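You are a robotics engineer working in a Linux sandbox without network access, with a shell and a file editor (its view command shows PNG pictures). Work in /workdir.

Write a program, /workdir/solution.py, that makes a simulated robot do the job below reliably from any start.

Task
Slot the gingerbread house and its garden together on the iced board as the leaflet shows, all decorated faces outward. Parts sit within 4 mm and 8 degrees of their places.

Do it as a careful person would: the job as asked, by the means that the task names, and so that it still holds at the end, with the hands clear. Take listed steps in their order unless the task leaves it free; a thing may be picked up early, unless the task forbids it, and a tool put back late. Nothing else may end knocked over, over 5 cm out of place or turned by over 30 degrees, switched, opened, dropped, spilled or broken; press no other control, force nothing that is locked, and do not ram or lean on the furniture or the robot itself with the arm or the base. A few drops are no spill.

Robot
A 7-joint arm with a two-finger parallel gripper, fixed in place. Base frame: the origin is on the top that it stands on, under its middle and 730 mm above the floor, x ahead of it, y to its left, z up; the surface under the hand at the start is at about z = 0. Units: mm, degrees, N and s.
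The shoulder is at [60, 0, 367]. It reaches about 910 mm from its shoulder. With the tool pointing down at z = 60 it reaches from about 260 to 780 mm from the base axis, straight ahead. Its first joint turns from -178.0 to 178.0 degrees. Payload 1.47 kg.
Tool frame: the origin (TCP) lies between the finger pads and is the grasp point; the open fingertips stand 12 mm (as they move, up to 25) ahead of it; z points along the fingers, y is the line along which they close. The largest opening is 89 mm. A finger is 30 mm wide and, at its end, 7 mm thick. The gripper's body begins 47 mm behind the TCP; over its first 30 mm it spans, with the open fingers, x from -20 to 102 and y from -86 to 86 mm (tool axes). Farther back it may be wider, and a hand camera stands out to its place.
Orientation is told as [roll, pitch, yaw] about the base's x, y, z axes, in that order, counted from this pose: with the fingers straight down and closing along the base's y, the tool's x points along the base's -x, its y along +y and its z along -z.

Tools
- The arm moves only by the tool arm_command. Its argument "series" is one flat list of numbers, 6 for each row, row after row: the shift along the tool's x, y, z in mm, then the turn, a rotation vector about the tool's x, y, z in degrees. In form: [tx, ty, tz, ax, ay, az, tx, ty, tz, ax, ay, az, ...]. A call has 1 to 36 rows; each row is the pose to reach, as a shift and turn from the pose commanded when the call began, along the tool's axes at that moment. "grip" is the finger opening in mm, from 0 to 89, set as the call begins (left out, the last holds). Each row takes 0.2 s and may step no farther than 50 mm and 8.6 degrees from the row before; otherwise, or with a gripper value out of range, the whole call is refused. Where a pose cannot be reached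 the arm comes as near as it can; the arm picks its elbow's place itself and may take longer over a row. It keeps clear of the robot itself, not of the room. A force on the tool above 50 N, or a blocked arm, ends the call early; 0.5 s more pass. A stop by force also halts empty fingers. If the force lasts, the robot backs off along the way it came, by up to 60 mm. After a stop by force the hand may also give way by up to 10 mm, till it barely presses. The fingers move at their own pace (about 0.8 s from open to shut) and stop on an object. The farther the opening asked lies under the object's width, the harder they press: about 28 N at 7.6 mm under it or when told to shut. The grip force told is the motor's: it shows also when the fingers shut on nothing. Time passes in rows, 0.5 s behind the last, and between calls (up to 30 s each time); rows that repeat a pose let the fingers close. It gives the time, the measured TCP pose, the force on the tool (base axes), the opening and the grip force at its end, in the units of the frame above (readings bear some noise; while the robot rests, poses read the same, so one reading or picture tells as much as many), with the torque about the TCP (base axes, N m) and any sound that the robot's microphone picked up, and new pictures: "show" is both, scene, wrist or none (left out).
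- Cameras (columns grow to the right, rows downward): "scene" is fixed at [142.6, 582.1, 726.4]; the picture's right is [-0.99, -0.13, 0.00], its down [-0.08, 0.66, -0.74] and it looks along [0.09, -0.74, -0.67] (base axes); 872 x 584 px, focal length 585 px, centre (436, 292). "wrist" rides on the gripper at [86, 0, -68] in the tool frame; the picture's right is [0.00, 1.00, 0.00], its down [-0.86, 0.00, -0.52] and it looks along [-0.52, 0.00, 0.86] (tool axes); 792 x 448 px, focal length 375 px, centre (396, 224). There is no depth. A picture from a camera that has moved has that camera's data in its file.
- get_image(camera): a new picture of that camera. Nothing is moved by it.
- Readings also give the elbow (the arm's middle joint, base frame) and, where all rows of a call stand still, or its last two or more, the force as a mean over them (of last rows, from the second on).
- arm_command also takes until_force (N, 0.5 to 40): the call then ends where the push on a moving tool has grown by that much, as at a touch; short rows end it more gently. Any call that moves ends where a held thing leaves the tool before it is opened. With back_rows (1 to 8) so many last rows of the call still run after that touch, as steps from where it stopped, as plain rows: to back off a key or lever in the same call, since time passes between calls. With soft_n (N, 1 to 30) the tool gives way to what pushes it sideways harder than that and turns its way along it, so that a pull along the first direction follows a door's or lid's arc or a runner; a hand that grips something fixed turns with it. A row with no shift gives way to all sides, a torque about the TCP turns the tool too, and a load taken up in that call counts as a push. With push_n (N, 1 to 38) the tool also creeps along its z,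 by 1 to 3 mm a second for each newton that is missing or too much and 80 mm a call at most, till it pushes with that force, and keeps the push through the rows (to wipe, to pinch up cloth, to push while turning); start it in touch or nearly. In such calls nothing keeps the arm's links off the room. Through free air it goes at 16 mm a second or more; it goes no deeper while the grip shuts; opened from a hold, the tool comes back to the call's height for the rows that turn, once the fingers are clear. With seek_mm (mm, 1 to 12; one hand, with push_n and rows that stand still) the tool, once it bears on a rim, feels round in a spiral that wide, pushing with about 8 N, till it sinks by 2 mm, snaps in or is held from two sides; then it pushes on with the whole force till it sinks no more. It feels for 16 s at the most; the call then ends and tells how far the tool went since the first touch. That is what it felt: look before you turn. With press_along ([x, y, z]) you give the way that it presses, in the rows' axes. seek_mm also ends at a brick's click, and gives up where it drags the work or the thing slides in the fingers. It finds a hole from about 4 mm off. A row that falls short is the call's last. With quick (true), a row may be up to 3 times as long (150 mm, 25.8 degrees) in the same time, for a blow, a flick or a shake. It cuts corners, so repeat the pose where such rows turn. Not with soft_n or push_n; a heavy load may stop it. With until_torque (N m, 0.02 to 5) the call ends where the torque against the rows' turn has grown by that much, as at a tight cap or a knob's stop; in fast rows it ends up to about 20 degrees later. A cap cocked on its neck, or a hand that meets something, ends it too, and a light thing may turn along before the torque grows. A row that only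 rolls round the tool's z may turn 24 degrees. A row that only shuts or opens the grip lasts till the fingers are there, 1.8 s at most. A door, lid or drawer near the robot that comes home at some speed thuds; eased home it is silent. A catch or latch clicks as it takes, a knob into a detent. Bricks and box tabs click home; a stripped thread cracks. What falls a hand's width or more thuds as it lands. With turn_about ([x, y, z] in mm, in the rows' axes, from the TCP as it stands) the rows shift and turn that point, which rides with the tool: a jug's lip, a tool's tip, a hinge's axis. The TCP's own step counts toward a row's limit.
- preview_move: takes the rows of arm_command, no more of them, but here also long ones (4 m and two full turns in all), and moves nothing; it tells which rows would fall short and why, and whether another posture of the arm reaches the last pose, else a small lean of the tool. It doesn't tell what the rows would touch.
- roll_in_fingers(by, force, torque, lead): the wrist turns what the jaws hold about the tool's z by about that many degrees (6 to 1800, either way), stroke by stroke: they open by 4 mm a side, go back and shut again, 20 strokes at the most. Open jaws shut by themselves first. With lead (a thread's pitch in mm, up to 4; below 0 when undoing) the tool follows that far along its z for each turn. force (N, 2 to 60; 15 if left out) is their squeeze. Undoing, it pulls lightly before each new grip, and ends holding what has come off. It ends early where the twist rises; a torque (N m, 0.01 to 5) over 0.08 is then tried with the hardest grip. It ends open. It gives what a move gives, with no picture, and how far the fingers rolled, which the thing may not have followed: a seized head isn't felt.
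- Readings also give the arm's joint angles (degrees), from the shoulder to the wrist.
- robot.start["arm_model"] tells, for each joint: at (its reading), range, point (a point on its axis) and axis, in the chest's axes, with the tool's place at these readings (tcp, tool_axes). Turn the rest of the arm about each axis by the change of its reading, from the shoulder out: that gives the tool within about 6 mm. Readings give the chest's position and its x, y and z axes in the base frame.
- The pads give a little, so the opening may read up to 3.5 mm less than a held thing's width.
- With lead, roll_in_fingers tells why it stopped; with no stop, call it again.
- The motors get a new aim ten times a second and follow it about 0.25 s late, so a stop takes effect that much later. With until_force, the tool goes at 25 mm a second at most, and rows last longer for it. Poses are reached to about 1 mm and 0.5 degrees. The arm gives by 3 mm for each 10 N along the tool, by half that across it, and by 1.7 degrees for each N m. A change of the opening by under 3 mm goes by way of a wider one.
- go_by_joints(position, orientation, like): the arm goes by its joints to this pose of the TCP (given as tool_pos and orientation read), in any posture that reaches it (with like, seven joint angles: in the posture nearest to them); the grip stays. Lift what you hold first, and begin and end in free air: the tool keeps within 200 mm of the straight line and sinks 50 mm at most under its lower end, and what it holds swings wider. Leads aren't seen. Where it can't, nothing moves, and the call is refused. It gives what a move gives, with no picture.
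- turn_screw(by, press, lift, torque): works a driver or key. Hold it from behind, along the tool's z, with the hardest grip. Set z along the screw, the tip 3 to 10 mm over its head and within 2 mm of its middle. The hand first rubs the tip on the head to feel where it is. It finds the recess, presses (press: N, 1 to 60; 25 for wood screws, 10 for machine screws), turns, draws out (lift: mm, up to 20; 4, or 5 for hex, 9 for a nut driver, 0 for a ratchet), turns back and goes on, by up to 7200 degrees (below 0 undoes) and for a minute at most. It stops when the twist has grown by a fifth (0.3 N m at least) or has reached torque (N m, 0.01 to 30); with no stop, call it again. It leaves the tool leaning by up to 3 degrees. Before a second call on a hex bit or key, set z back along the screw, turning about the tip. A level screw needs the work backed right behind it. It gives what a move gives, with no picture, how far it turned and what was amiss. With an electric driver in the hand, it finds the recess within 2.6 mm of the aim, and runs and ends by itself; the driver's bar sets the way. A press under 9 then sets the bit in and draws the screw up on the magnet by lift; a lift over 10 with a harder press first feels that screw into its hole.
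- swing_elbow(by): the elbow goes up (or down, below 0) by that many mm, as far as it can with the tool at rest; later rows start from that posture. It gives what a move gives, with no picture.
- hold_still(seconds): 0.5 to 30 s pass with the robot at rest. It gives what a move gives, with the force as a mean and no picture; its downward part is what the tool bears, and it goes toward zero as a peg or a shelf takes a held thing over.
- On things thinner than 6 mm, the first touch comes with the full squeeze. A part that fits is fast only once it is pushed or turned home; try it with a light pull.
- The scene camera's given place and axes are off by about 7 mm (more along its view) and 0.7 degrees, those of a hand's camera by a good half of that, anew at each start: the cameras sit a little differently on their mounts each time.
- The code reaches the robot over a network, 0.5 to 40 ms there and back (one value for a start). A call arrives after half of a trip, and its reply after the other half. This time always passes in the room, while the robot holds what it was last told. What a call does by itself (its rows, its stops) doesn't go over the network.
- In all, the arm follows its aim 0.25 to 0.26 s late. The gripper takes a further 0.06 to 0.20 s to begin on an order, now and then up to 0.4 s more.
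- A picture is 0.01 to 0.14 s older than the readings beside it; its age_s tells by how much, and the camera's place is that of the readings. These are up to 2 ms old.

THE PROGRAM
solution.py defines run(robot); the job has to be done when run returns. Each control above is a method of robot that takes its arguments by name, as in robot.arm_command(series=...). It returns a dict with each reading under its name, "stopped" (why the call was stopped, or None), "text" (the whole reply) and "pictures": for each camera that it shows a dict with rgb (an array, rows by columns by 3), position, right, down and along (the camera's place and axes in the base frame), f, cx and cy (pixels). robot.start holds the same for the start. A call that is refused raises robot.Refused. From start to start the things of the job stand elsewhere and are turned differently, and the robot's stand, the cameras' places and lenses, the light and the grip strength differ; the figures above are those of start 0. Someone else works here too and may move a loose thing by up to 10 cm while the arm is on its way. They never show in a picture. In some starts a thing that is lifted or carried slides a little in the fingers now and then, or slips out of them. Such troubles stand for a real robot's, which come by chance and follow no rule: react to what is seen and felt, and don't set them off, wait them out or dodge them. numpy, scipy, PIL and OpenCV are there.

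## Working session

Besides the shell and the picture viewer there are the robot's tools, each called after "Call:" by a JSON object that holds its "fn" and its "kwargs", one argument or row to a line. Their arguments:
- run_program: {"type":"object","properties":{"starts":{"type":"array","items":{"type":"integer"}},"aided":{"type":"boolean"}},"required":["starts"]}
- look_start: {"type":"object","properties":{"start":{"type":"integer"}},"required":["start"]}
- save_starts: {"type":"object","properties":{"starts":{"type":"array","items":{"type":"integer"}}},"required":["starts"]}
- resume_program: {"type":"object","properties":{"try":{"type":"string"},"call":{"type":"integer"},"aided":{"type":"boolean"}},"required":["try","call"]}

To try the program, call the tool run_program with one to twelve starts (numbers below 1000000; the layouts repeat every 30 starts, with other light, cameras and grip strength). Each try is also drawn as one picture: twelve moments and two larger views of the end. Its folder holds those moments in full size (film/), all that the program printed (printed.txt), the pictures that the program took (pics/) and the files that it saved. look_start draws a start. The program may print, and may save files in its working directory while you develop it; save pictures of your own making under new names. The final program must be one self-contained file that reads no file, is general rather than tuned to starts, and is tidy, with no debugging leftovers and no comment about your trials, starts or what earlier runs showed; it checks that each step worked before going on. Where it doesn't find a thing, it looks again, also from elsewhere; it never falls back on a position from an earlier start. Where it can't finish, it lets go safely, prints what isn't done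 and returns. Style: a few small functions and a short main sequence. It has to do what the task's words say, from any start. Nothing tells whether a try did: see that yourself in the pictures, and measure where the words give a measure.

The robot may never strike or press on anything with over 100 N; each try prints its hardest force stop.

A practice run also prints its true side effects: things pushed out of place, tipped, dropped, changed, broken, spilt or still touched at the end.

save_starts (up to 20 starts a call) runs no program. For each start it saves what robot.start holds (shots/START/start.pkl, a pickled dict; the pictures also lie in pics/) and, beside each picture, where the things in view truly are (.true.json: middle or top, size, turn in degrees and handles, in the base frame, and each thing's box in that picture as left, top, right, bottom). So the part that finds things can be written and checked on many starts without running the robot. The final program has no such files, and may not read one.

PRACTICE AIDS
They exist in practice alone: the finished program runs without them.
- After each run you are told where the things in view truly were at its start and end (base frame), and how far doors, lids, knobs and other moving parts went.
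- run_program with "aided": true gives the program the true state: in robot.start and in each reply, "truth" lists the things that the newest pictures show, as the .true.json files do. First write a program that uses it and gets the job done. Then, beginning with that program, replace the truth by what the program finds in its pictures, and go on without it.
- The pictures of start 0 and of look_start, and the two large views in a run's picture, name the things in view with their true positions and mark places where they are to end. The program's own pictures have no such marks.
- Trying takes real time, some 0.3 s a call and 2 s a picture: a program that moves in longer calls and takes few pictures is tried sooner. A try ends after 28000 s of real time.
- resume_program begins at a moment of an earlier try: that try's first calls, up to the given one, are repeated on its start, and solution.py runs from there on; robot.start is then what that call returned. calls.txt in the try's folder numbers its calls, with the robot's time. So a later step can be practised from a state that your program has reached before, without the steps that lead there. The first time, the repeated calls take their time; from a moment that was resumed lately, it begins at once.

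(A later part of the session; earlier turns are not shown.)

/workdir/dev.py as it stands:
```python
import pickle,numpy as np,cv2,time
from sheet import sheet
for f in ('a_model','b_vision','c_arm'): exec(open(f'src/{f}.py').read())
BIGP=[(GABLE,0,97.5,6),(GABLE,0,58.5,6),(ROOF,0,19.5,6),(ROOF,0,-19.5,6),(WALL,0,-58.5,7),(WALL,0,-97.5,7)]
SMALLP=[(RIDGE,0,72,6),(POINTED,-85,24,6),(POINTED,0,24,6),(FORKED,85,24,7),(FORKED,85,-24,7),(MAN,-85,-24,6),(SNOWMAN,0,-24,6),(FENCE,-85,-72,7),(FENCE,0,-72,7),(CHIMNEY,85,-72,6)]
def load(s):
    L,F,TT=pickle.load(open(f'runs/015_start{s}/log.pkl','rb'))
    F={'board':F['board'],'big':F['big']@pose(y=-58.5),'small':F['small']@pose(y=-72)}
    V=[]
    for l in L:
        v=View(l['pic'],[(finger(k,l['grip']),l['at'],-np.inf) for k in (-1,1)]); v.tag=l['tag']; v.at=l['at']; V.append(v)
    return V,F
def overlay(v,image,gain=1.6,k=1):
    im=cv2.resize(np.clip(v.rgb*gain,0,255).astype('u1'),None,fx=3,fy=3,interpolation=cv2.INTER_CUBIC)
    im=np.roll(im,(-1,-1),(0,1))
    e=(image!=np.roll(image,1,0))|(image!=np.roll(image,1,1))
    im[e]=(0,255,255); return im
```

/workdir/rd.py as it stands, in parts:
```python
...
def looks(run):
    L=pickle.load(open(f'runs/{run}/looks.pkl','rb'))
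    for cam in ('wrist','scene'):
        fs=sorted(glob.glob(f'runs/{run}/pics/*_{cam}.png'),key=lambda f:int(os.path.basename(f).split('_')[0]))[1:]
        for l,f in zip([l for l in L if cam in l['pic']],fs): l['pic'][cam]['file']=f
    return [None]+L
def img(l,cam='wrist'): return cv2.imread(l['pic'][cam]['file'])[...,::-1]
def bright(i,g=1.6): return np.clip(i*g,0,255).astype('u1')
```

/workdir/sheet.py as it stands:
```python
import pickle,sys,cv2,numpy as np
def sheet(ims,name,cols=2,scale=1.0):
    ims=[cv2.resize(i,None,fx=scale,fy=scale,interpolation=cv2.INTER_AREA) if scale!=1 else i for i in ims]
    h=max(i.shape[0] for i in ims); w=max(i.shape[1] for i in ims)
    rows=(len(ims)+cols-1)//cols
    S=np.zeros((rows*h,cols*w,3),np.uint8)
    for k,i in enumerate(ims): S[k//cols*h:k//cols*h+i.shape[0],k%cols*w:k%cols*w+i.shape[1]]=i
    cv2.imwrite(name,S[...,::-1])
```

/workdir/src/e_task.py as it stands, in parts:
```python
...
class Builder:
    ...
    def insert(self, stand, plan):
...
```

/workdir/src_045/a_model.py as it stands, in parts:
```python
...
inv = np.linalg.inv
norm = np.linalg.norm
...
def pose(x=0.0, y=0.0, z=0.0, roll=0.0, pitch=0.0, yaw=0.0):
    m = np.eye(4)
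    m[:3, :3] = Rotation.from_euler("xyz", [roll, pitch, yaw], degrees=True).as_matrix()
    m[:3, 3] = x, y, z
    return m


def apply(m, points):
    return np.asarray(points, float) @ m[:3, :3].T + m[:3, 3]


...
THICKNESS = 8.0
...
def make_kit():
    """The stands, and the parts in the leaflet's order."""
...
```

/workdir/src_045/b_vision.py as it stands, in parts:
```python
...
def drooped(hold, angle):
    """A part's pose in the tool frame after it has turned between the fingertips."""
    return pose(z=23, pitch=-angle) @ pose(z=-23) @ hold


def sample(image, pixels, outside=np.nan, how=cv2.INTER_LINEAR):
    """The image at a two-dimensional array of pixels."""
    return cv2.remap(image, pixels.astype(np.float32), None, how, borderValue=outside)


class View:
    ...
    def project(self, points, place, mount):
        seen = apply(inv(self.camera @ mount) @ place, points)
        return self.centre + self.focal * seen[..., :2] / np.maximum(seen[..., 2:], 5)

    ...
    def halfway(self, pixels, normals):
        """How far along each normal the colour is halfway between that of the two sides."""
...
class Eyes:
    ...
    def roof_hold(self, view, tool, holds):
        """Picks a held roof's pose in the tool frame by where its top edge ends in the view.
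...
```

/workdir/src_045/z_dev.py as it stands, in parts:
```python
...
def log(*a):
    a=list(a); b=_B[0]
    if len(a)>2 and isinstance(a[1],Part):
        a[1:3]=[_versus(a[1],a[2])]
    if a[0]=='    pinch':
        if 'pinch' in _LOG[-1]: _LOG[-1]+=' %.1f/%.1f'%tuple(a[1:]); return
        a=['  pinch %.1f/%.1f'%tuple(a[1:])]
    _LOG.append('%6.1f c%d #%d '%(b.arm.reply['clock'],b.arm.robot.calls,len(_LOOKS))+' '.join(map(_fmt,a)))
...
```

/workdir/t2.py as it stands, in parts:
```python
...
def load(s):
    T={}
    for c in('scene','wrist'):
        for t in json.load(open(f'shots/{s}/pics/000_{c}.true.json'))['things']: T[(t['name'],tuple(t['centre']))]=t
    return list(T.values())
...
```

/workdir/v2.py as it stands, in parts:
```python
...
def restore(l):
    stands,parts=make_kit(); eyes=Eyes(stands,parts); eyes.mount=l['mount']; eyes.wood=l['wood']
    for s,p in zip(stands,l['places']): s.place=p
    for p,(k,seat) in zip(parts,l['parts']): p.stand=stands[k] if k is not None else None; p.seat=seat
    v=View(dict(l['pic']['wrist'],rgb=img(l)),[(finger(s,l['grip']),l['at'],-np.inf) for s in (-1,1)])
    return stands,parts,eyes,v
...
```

View /workdir/v/a.png

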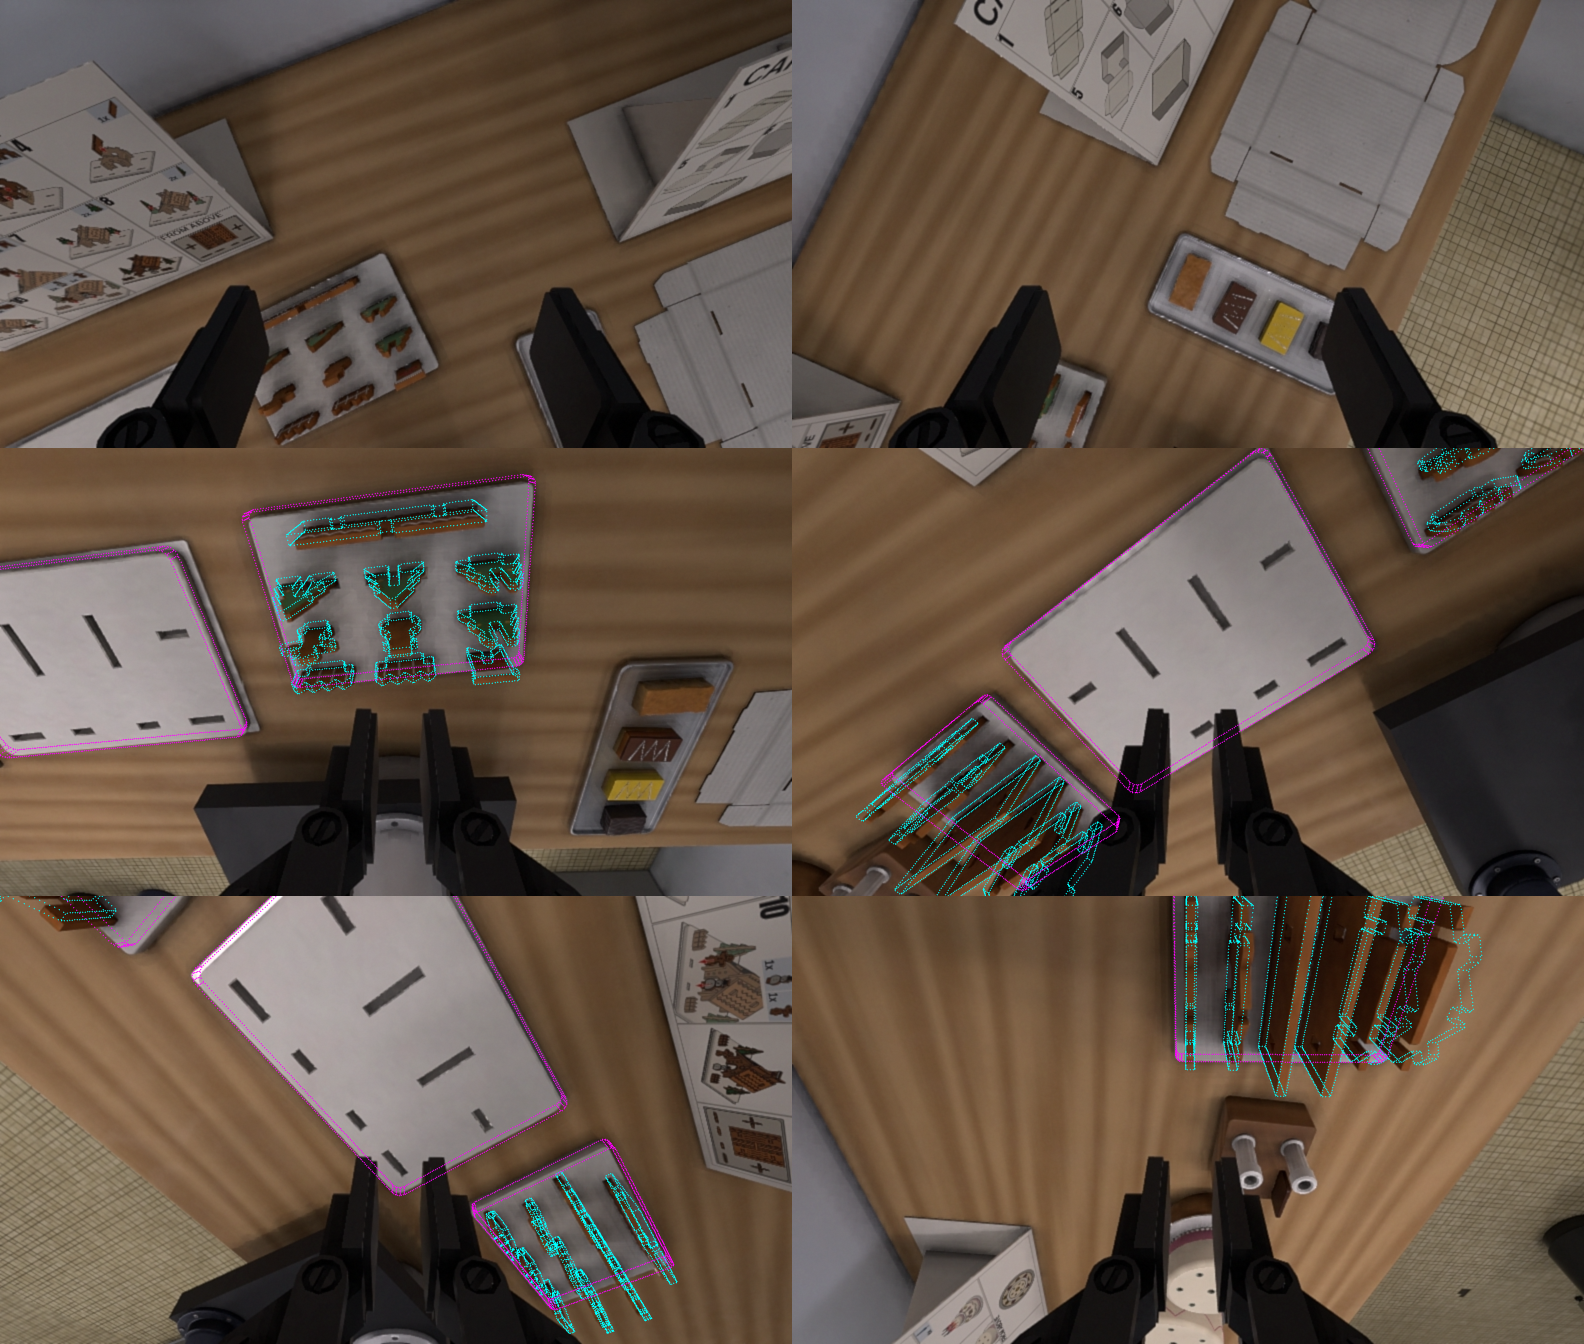

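```bash
cd /workdir && cat v1.py rd.py | head -30; python3 v1.py 048_start1 36,43,52,53,60,62; ls runs/048_start1/film/ | head -20
```

```text
import sys
exec(open('rd.py').read())
L=looks(sys.argv[1]); idx=[int(a) for a in sys.argv[2].split(',')]
sheet([bright(img(L[i]),1.3) for i in idx],'v/a.png',cols=2,scale=float(sys.argv[3]) if len(sys.argv)>3 else 1)
exec(open('dev.py').read())
import glob,os
def looks(run):
    L=pickle.load(open(f'runs/{run}/looks.pkl','rb'))
    for cam in ('wrist','scene'):
        fs=sorted(glob.glob(f'runs/{run}/pics/*_{cam}.png'),key=lambda f:int(os.path.basename(f).split('_')[0]))[1:]
        for l,f in zip([l for l in L if cam in l['pic']],fs): l['pic'][cam]['file']=f
    return [None]+L
def img(l,cam='wrist'): return cv2.imread(l['pic'][cam]['file'])[...,::-1]
def bright(i,g=1.6): return np.clip(i*g,0,255).astype('u1')
00_0s.png
01_56s.png
02_99s.png
03_156s.png
04_243s.png
05_378s.png
06_610s.png
07_760s.png
08_942s.png
09_1161s.png
10_1427s.png
11_1683s.png
```

View /workdir/v/a.png

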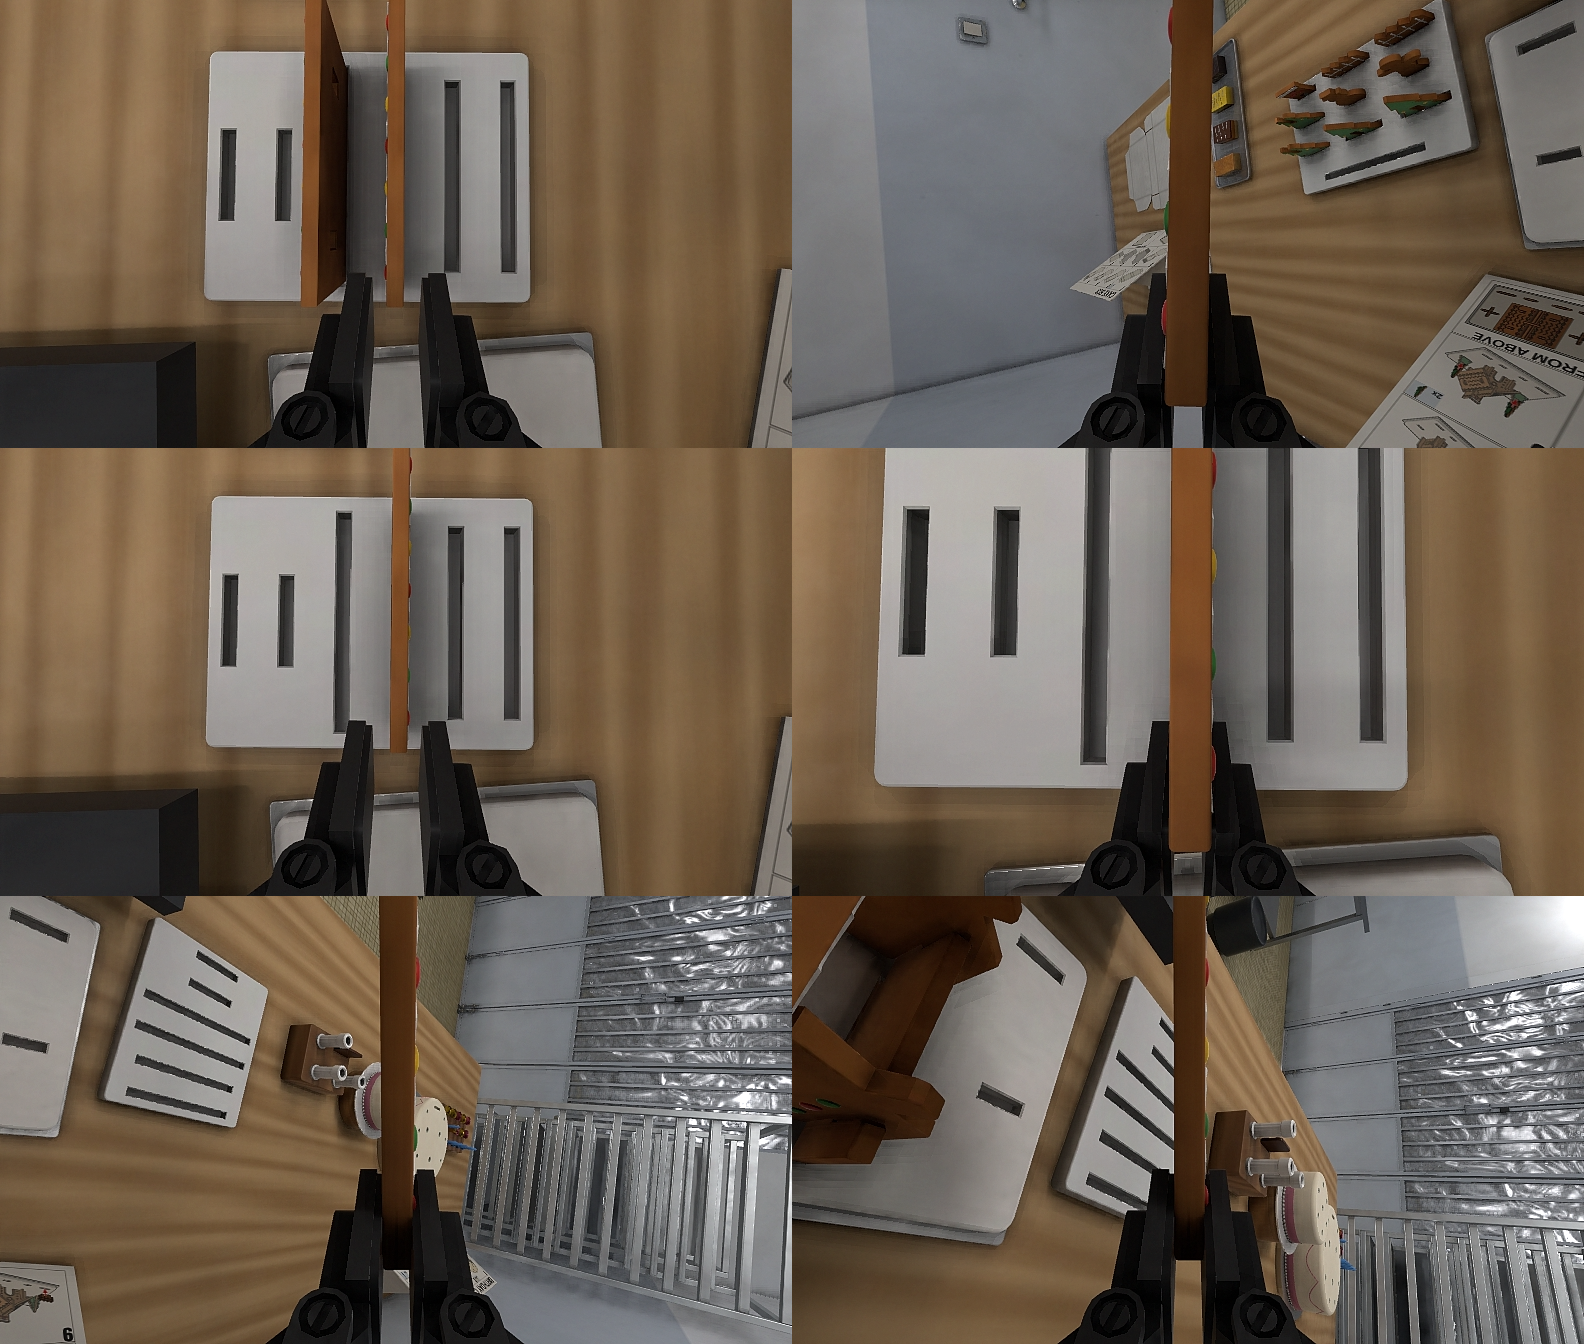

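```bash
cd /workdir && cat > t63.py <<'E'
import sys
exec(open('v2.py').read().split("if __name__")[0])
# strips of the held roof, enlarged, with the modelled top edge
def strip(l):
    stands,parts,eyes,v=restore(l); im=bright(img(l),1.5); k=2
    im=cv2.resize(im,None,fx=k,fy=k,interpolation=cv2.INTER_CUBIC)
    if l['load'] is not None:
        h=eyes.roof_hold(v,l['at'],[drooped(l['load'],a) for a in np.arange(25,-25,-0.1)])
        for x in np.arange(-75,76,5.):
            for y in (-4,4):
                q=v.project(np.array([x,y,100.]),l['at']@h,eyes.mount); cv2.circle(im,tuple(np.int32((q+.5)*k)),1,(0,255,255),-1)
        for x in (-60,-36,-12,12,36,60):
            q=v.project(np.array([x,-8,90.]),l['at']@h,eyes.mount); cv2.circle(im,tuple(np.int32((q+.5)*k)),3,(255,0,255),-1)
    return im[:,345*k:447*k]
if __name__=='__main__':
    ims=[]
    for a in sys.argv[1:]:
        r,idx=a.split(':'); L=looks(r); ims+=[strip(L[int(i)]) for i in idx.split(',')]
    cv2.imwrite('v/a.png',np.hstack(ims)[...,::-1])
E
grep -n 'leg\|shift' runs/048_start266/log.txt | awk '{print $4,$5,$(NF-1)}' | tr '\n' ';'; python3 t63.py 048_start1:53,54,60,61,62 048_start266:53,54,55,56 045_start218:48,49,53,54,55; grep -h ' held true' runs/0[23]*/log.txt | sed -E 's/.*true\[([^]]*)\].*/\1/' | awk '{if($3>2.5||$3<-2.5||$1>2.5||$1<-2.5)printf "%s; ",$0} END{print NR}' | cut -c1-1200
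```

```text
#37 shift shift;#38 leg -7.00;#39 leg -7.80;#40 leg -7.30;#41 leg -8.80;#52 shift shift;#53 leg -7.40;#54 leg -7.80;#55 leg -7.60;#56 leg -13.30;#57 leg -13.30;#58 leg -13.00;#59 leg -13.10;1.8 -0.4 2.8; -0.8 0.4 -6.3; -0.6 0.9 -6.8; -0.4 -1.9 -6.8; -0.2 -2.9 -7.4; -0.9 -5.3 -7.5; -0.6 -6.2 -6.9; -1.1 -6.0 -7.0; -0.3 -5.7 -7.0; -0.5 -5.5 -7.0; -0.6 -5.0 -7.3; -0.6 -5.0 -7.3; 0.8 1.6 -11.0; 0.7 1.2 -12.0; 0.9 -2.8 -11.7; 1.0 -2.3 -12.3; 1.3 -6.0 -13.2; 1.4 -6.6 -13.3; 1.6 -6.1 -13.6; 0.9 -5.7 -14.0; 1.7 -5.3 -14.4; 1.3 -4.5 -14.4; 1.3 -4.5 -14.5; -0.1 0.8 -6.0; -0.1 0.8 -6.9; -0.5 -2.4 -6.5; -1.0 -3.1 -7.2; -0.1 -5.7 -7.6; -0.4 -5.4 -7.8; -0.1 -6.0 -8.0; -0.5 -5.3 -7.9; -0.7 -5.3 -7.9; -0.5 -4.5 -8.0; -0.5 -4.5 -8.1; 0.0 0.7 -9.1; -0.4 0.8 -9.0; -0.5 -3.7 -9.1; -0.0 -2.9 -9.7; 0.2 -5.8 -9.0; -0.5 -5.2 -9.0; -0.5 -5.2 -8.8; 0.1 -5.7 -9.1; -0.3 -5.4 -9.1; -0.3 -4.3 -9.9; -0.3 -4.2 -9.8; -0.6 1.1 -3.9; 1.0 1.1 -7.7; -9.0 -0.5 -34.3; -0.2 0.7 -4.2; 9.7 0.5 -34.7; -1.0 0.7 7.5; -0.6 0.2 -4.4; 9.9 -0.2 -34.3; 0.8 1.1 -12.3; 3.0 1.8 0.6; 1.9 2.6 5.6; 2.1 2.7 5.2; 1.7 3.3 5.9; 2.4 2.8 6.1; -0.7 0.9 7.1; 1.5 1.3 -7.4; 7.2 0.8 -2.2; 28.7 0.0 -3.5; 22.3 -0.4 3.2; 22.4 -0.0 1.8; 25.3 -0.1 1.5; 24.7 0.6 -0.0; 22.4 -0.1 -0.2; 22.4 -1.0 0.5; 0.6 1.2 -7.6; -1.5 0.9 -4.8; -0.7 1.1 -9.4; -0.5 0.8 -11.7; -1.5 0.9 -10.4; -0.7 1.0 -3.4; 1.1 0.7 -3.1; 1.0 0.7 -3.5; 0.4 0.9 -7.3; -0.4 1.3 -5
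```

View /workdir/v/a.png

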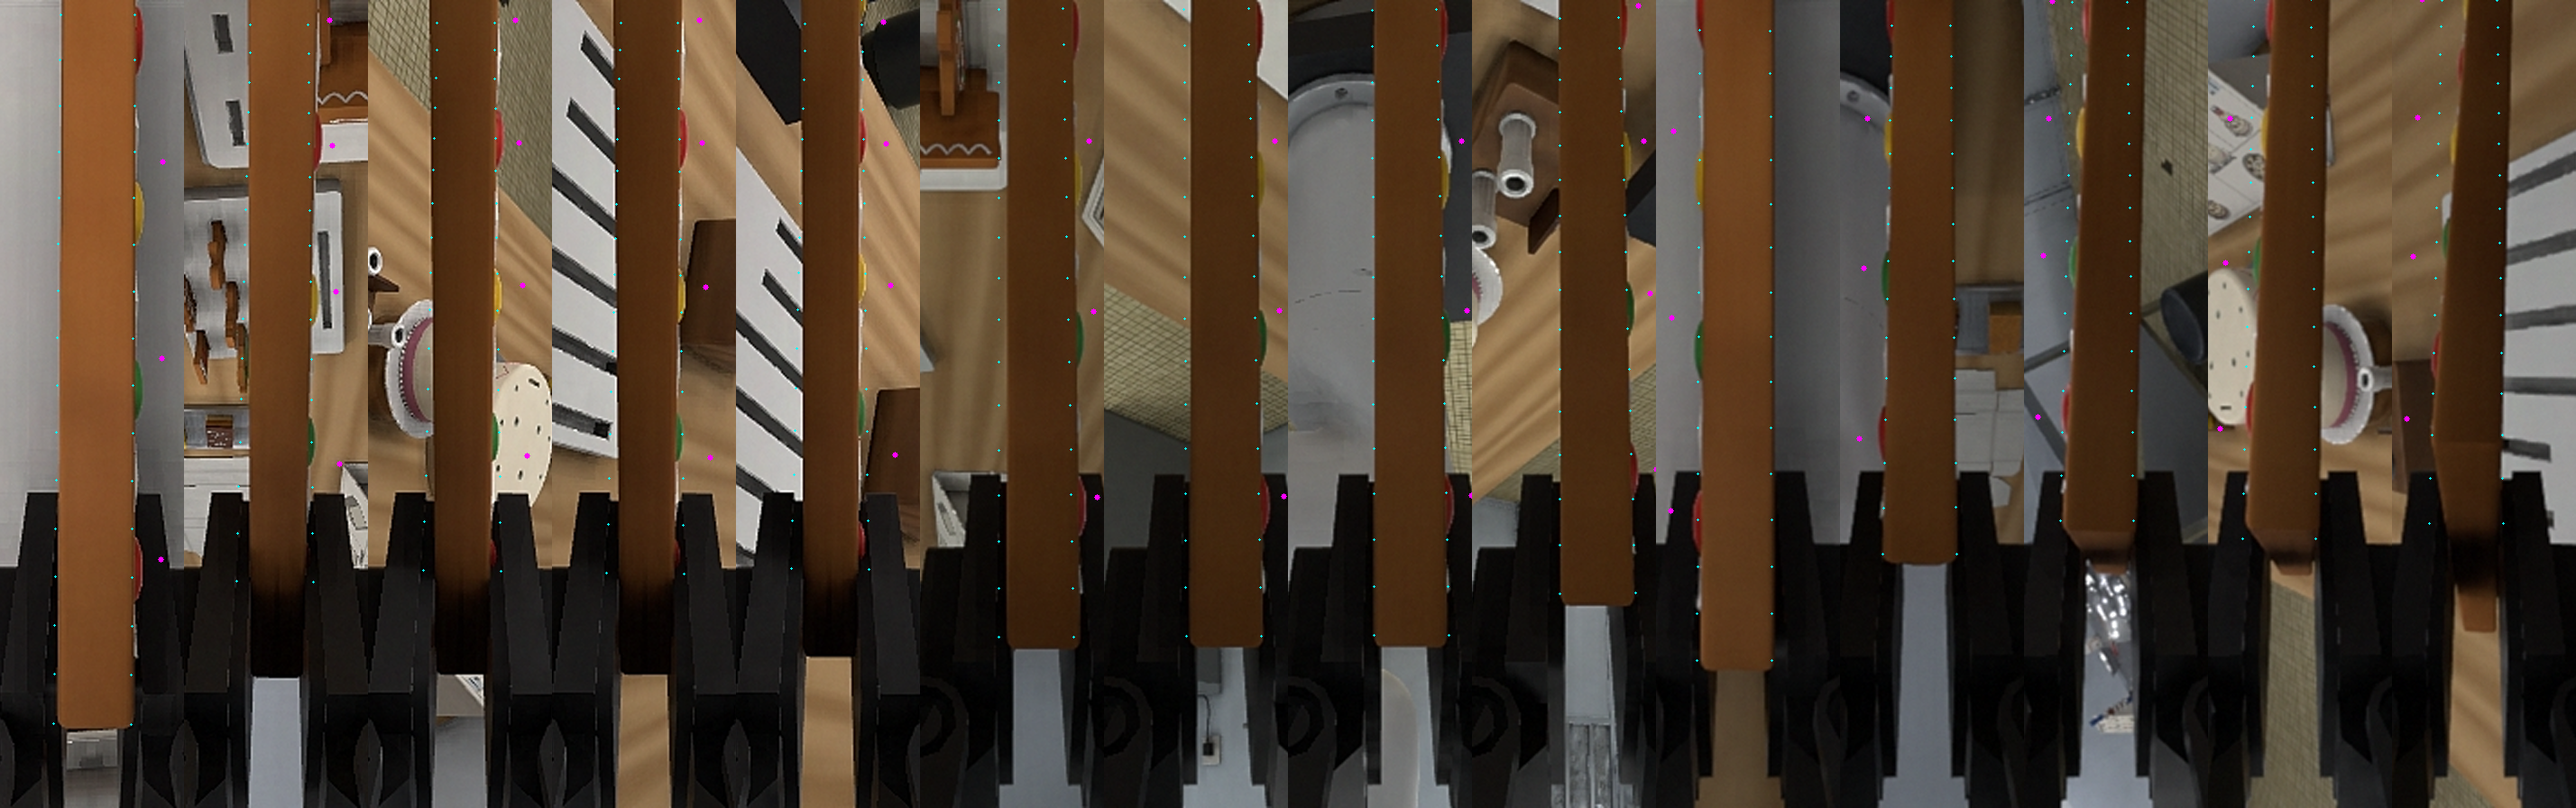

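```bash
cd /workdir && cat dev.py | head -12; nproc; cat > t64.py <<'E'
import sys,re,glob
exec(open('v2.py').read().split("if __name__")[0])
from multiprocessing import Pool
def cases(run):
    L=looks(run); out=[]; part=None
    names=[p.name for p in make_kit()[1]]
    for l in open(f'runs/{run}/log.txt'):
        w=l.split()
        if len(w)<4: continue
        if w[3] in('held','leg','shift'):
            i=int(w[2][1:]); lk=L[i]
            k=[j for j,(s,_) in enumerate(lk['parts']) if s is None]
            if k and lk['load'] is not None: out.append((run,i,w[3],k[0],lk))
    return out
if __name__=='__main__':
    C=[c for r in sorted(glob.glob('runs/04[058]_*')) for c in cases(r[5:])]
    pickle.dump(C,open('cases.pkl','wb')); print(len(C))
    seen={}
    for c in C[::7]:
        if c[2]=='held': seen.setdefault(c[3],c)
    ims=[]
    for k in (0,2,4,7,8,10,12,14,15):
        c=seen.get(k) or [c for c in C if c[3]==k][0]; l=c[4]
        stands,parts,eyes,v=restore(l); im=cv2.resize(bright(img(l),1.4),None,fx=2,fy=2,interpolation=cv2.INTER_CUBIC)
        for q in v.project(parts[k].solid.points,l['at']@l['load'],eyes.mount):
            if abs(q).max()<3000: cv2.circle(im,tuple(np.int32((q+.5)*2)),0,(0,255,255),-1)
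        ims.append(im[:,700:884])
    cv2.imwrite('v/a.png',np.hstack(ims)[...,::-1])
E
python3 t64.py
```

```text
import pickle,numpy as np,cv2,time
from sheet import sheet
for f in ('a_model','b_vision','c_arm'): exec(open(f'src/{f}.py').read())
BIGP=[(GABLE,0,97.5,6),(GABLE,0,58.5,6),(ROOF,0,19.5,6),(ROOF,0,-19.5,6),(WALL,0,-58.5,7),(WALL,0,-97.5,7)]
SMALLP=[(RIDGE,0,72,6),(POINTED,-85,24,6),(POINTED,0,24,6),(FORKED,85,24,7),(FORKED,85,-24,7),(MAN,-85,-24,6),(SNOWMAN,0,-24,6),(FENCE,-85,-72,7),(FENCE,0,-72,7),(CHIMNEY,85,-72,6)]
def load(s):
    L,F,TT=pickle.load(open(f'runs/015_start{s}/log.pkl','rb'))
    F={'board':F['board'],'big':F['big']@pose(y=-58.5),'small':F['small']@pose(y=-72)}
    V=[]
    for l in L:
        v=View(l['pic'],[(finger(k,l['grip']),l['at'],-np.inf) for k in (-1,1)]); v.tag=l['tag']; v.at=l['at']; V.append(v)
    return V,F
2
938
```

View /workdir/v/a.png

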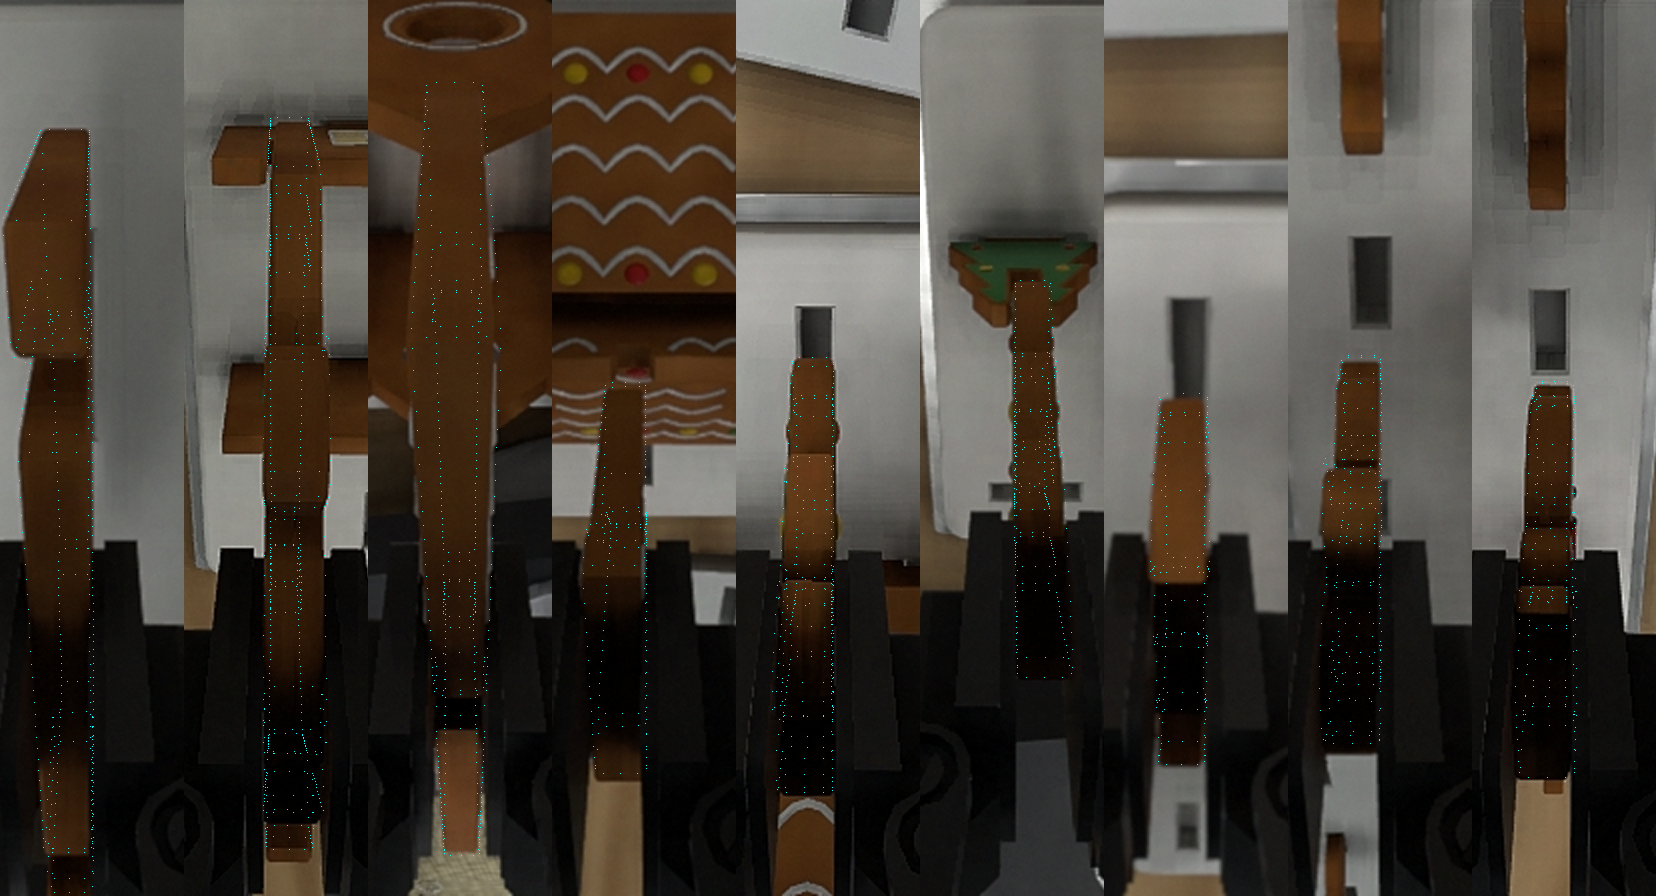

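```bash
cd /workdir && cat > t65.py <<'E'
import sys
exec(open('v2.py').read().split("if __name__")[0])
from scipy.stats import siegelslopes, theilslopes
def widths(eyes,view,tool):
    # points of the roof's edge in the tool frame, from its apparent thickness
    camera=inv(tool)@view.camera@eyes.mount
    middle=view.project(np.linspace([16,0,-15],[84,0,15],120),tool,eyes.mount)
    steps=np.arange(6,32,0.5); ends=[]
    inner=np.log(sample(view.rgb,middle[:,None]+np.outer(np.arange(-4,5),[1,0]),[np.nan]*3)+20).mean(axis=1)
    for side in (-1,1):
        out=np.array([side,0.])
        colours=np.log(sample(view.rgb,middle[:,None]+np.outer(steps,out),[np.nan]*3)+20)
        first=(norm(colours-inner[:,None],axis=2)>0.3).argmax(axis=1)
        px=middle+np.outer(steps[first],out)
        for _ in range(2): px=px+np.outer(np.nan_to_num(view.halfway(px,np.tile(out,(len(px),1)))),out)
        ends.append(np.where(first>0,px[:,0],np.nan))
    return middle[:,1],ends[1]-ends[0],camera
def edge(eyes,view,tool):
    rows,w,camera=widths(eyes,view,tool); ok=np.isfinite(w)
    s,i=siegelslopes(w[ok],rows[ok])
    r=least_squares(lambda x:x[0]*rows[ok]+x[1]-w[ok],[s,i],loss='cauchy',f_scale=.3); s,i=r.x
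    rr=np.array([30,280.]); d=THICKNESS/(s*rr+i)
    return apply(camera,np.c_[0*d,(rr-view.centre[1])*d,view.focal*d]),(abs(r.fun)<.5).sum()
if __name__=='__main__':
  C=[c for c in pickle.load(open('cases.pkl','rb')) if c[3] in (5,6) and abs(inv(c[4]['load'])[0,3])>50]
  last=None
  for run,i,tag,k,l in C:
    if not any(a in run for a in sys.argv[1:]): continue
    stands,parts,eyes,v=restore(l)
    h=l['load'] if tag=='shift' else eyes.roof_hold(v,l['at'],[drooped(l['load'],a) for a in np.arange(25,-25,-0.1)])
    P,n=edge(eyes,v,l['at']); Q=apply(inv(h),P); e=np.sign(inv(h)[0,3]); Q[:,0]*=e
    sl=(Q[1,2]-Q[0,2])/(Q[1,0]-Q[0,0]); z=Q[1,2]+sl*(60-Q[1,0])-100
    if tag=='shift': print('\n'+run[:3],run[9:],end=' '); cnt=0
    cnt+=1
    if tag!='leg' and cnt<11 or cnt in(2,4): print('%s %.1f/%.1f'%(tag[0],np.degrees(np.arctan(sl)),z)+('!%d'%n if n<60 else ''),end='  ')
E
python3 t65.py 045 048
```

```text
045 218 s 0.3/-3.0!57  l -4.6/-3.1!47  l -0.3/-1.6!59  h 0.1/-1.8!37  
045 218 s 1.7/-2.1  l 0.2/0.9!32  l -0.3/1.2!31  h 3.7/-6.2!37  h -62.0/-13.9!38  h -53.7/-27.2!41  h -53.7/-27.6!39  
045 220 s 1.0/-2.6  l 0.1/-0.2!41  l 1.1/-0.3!43  h 0.2/-1.9!50  
045 220 s 0.3/-2.2  l -0.9/-1.6!54  l -0.4/-1.4  h -0.3/-4.2  
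045 222 s -0.6/-2.3  l 0.6/0.6!27  l -0.6/-1.1  h 4.4/1.1!36  
045 222 s -1.6/-2.8  l 0.4/-0.5!47  l 0.6/-1.2  h -7.2/-8.2!34  
045 223 s 0.3/-2.4  l 0.7/-0.8  l -1.1/0.0!57  h -0.1/-1.0  
045 223 s -0.1/-1.9  l -0.2/-1.1  l -2.0/-1.1!59  h -1.7/-3.4  
045 227 s -0.2/-1.6  l 0.1/1.2!42  l 0.4/0.5  h 0.8/-0.3!43  
045 227 s -0.2/-1.4  l 1.1/0.1  l 1.2/1.0  h -1.7/-3.3!37  
045 229 s 0.2/-0.4!58  l 0.3/-0.2  l -0.9/-0.4  h -0.7/-0.8  
045 229 s -5.8/1.3!52  l -2.9/0.8!53  l 0.1/3.3!32  h -0.8/-10.4!53  
045 232 s 0.5/-1.8  l 3.1/0.0!46  l 1.5/-0.9!45  h -0.6/-1.4!55  
045 232 s 0.8/-1.8  l 0.5/-0.4  l -1.5/-1.1  h -2.1/-4.1!47  
045 233 s -0.6/-2.7  l -1.2/-1.1!55  l -3.0/-1.0!46  h -1.4/-2.2  
045 233 s 0.3/-1.4  l -0.0/-0.4  l -1.0/-0.3  h 0.5/-0.6!46  
045 234 s -1.1/-3.4  l 2.4/-1.3!50  l -1.2/-0.8!41  h -56.4/-61.4!11  
045 235 s -0.0/-2.2  l 0.1/-1.0  l -0.5/-0.2!40  h -0.1/-1.2!57  
045 235 s -0.2/-2.1  l 0.2/-0.5!43  l -0.1/-1.1  h 0.4/-1.8!57  
045 237 s 1.3/-1.7  l -2.1/-1.5!39  l 0.1/-0.1!40  h 0.2/-1.4!50  
045 237 s 1.2/-1.2  l -2.0/-0.9!30  l -2.1/-1.2!57  h -1.9/-3.2  
045 238 s 0.1/-1.8!57  l 0.1/0.0!39  l 0.1/0.0!54  
045 238 s 0.3/-1.7  l -0.2/-1.7  l -1.7/-3.6  h -0.9/-3.3  
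048 1 s -0.5/-1.8  l 0.8/-0.0!51  l -0.2/-0.3  h -0.1/-0.9!59  
048 1 s 0.0/-1.1  l -35.4/-19.8  l -33.7/-18.9!57  h -34.2/-21.8  h -24.2/-25.9!58  h -21.2/-25.9  
048 14 s 0.7/-2.6  l -0.6/-1.2!46  l -1.5/-2.3  h -0.9/-2.1!48  
048 14 s 0.8/-1.9  l -1.3/-1.7  l -1.8/-1.4  h -9.1/-9.1!29  
048 218 s 0.9/-2.0  l -0.6/-0.6!42  l -0.4/-0.6!48  h -1.3/-2.3!51  
048 218 s -0.3/-2.6  l 0.7/-1.0  l -1.7/-1.7  h -6.2/-7.4!38  
048 234 s -0.9/-3.3  l 1.6/-0.5!31  l -0.0/-0.5  h 1.7/-1.6!42  
048 234 s 0.9/-2.6  l -0.0/-1.0!41  l -2.4/-2.3!48  h -3.1/-6.5!53  
048 240 s 0.7/-2.1  l 2.5/-0.1!32  l 1.3/-0.8!45  h -1.3/-2.3!52  
048 240 s 0.8/-2.0  l -1.2/-2.1!39  l -1.9/-2.0!54  h -3.6/-5.1!58  
048 248 s -0.4/-2.1  l 0.3/-1.0!45  l -0.6/-0.6  h -3.3/-1.4!51  
048 248 s -0.7/-1.7  l 0.5/-0.9!47  l 0.1/-0.5  h 2.1/-0.9!43  
048 249 s 2.4/-2.1  l 0.8/-0.2!58  l -0.7/-1.2  h -1.8/-1.6!56  
048 249 s 2.9/-1.5!59  l 0.6/-0.6  l -1.1/-1.4!59  h -1.9/-3.4!52  
048 261 s 0.8/-2.2  l -2.4/-2.4!49  l -1.8/-2.6!59  h -0.5/-3.2  
048 261 s 1.4/-1.5  l 2.3/-0.2!34  l 1.7/-0.2!40  h -4.1/-4.9!50  
048 266 s 0.6/-1.1  l -0.9/-1.1  l -2.4/-0.8!38  h -0.5/-1.6!58  
048 266 s 1.7/-0.3  l -1.9/-1.1!55  l -3.5/-1.4!55  h -4.8/-0.0!51  
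```

```bash
cd /workdir && cat > t66.py <<'E'
import sys
exec(open('v2.py').read().split("if __name__")[0])
C=[c for c in pickle.load(open('cases.pkl','rb')) if c[3] not in (5,6) and c[2]=='held']
out={}; seen=set(); odd=[]
for run,i,tag,k,l in C:
    if (run,k) in seen: continue
    seen.add((run,k))
    stands,parts,eyes,v=restore(l); O=np.insert(parts[k].outline,1,0,axis=1)
    dz=np.arange(-5,14,.1); px=np.array([v.project(O,l['at']@l['load']@pose(z=-d),eyes.mount) for d in dz])
    far=np.array([p[p[:,1].argmax()] for p in px])
    col=lambda o:np.log(sample(v.rgb,far[:,None]+np.array([[a,o] for a in range(-4,5)]),[np.nan]*3)+15).mean(axis=1)
    st=np.nan_to_num(norm(col(1.5)-col(-1.5),axis=1))
    j=st.argmax(); near=st[30:70].max()
    s='?' if st[j]<.2 or far[50,1]>445 else '0' if near>.2 else '%.0f'%dz[j]
    out.setdefault(run,[]).append(s)
    if s not in '?0': odd.append((run,i,k,l))
print('; '.join(r[1:3]+'_'+r[9:]+' '+''.join(x if x in '?0' else '[%s]'%x for x in o) for r,o in out.items()))
ims=[]
for run,i,k,l in odd[:14]:
    stands,parts,eyes,v=restore(l); im=cv2.resize(bright(img(l),1.8),None,fx=2,fy=2,interpolation=cv2.INTER_CUBIC)
    for q in v.project(parts[k].solid.points,l['at']@l['load'],eyes.mount):
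        if abs(q).max()<3000: cv2.circle(im,tuple(np.int32((q+.5)*2)),1,(0,255,255),-1)
    ims.append(im[:,735:849])
print([o[:3] for o in odd[:14]])
cv2.imwrite('v/a.png',np.hstack(ims)[...,::-1])
E
python3 t66.py; grep -h pushed runs/04[058]*/log.txt | head -3
```

```text
40_211 ??0?0000000000; 40_212 ??0000000000[7]0; 40_213 ??000000000000; 40_214 ??00?000000000; 40_215 ??000000000000; 40_216 ??00?000000000; 40_218 ??00?; 40_222 ??00?0; 40_227 ??00?; 40_228 ??000000000000; 40_230 ??00?000000000; 40_234 ??00?; 45_218 ??00?; 45_220 ??000000000000; 45_222 ??00?000000000; 45_223 ?????000000000; 45_227 ??00?000000000; 45_229 ??00?000000000; 45_232 ?????000000000; 45_233 ??000000000000; 45_234 ??00?; 45_235 ??0?0000000000; 45_237 ??0?0000000000; 45_238 ?0000000000000; 48_1 ??0?0; 48_14 ??00?000000000; 48_218 ??00?000000000; 48_234 ??00?000000000; 48_240 ??00?000000000; 48_248 ??00?000000000; 48_249 ??00?000000000; 48_261 ??00?0000000[11]0; 48_264 ?; 48_266 ??00?000000000
[('040_start212', 107, 14), ('048_start261', 105, 14)]
 773.1 c571 #69   pushed 15.38 [-7.40 0.90 1.00] 51.60 4.20
 800.9 c591 #72   pushed 4.59 [-7.70 2.00 1.00] 51.20 4.10
 828.9 c611 #75   pushed 4.53 [-7.00 2.50 2.40] 51.50 3.90
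```

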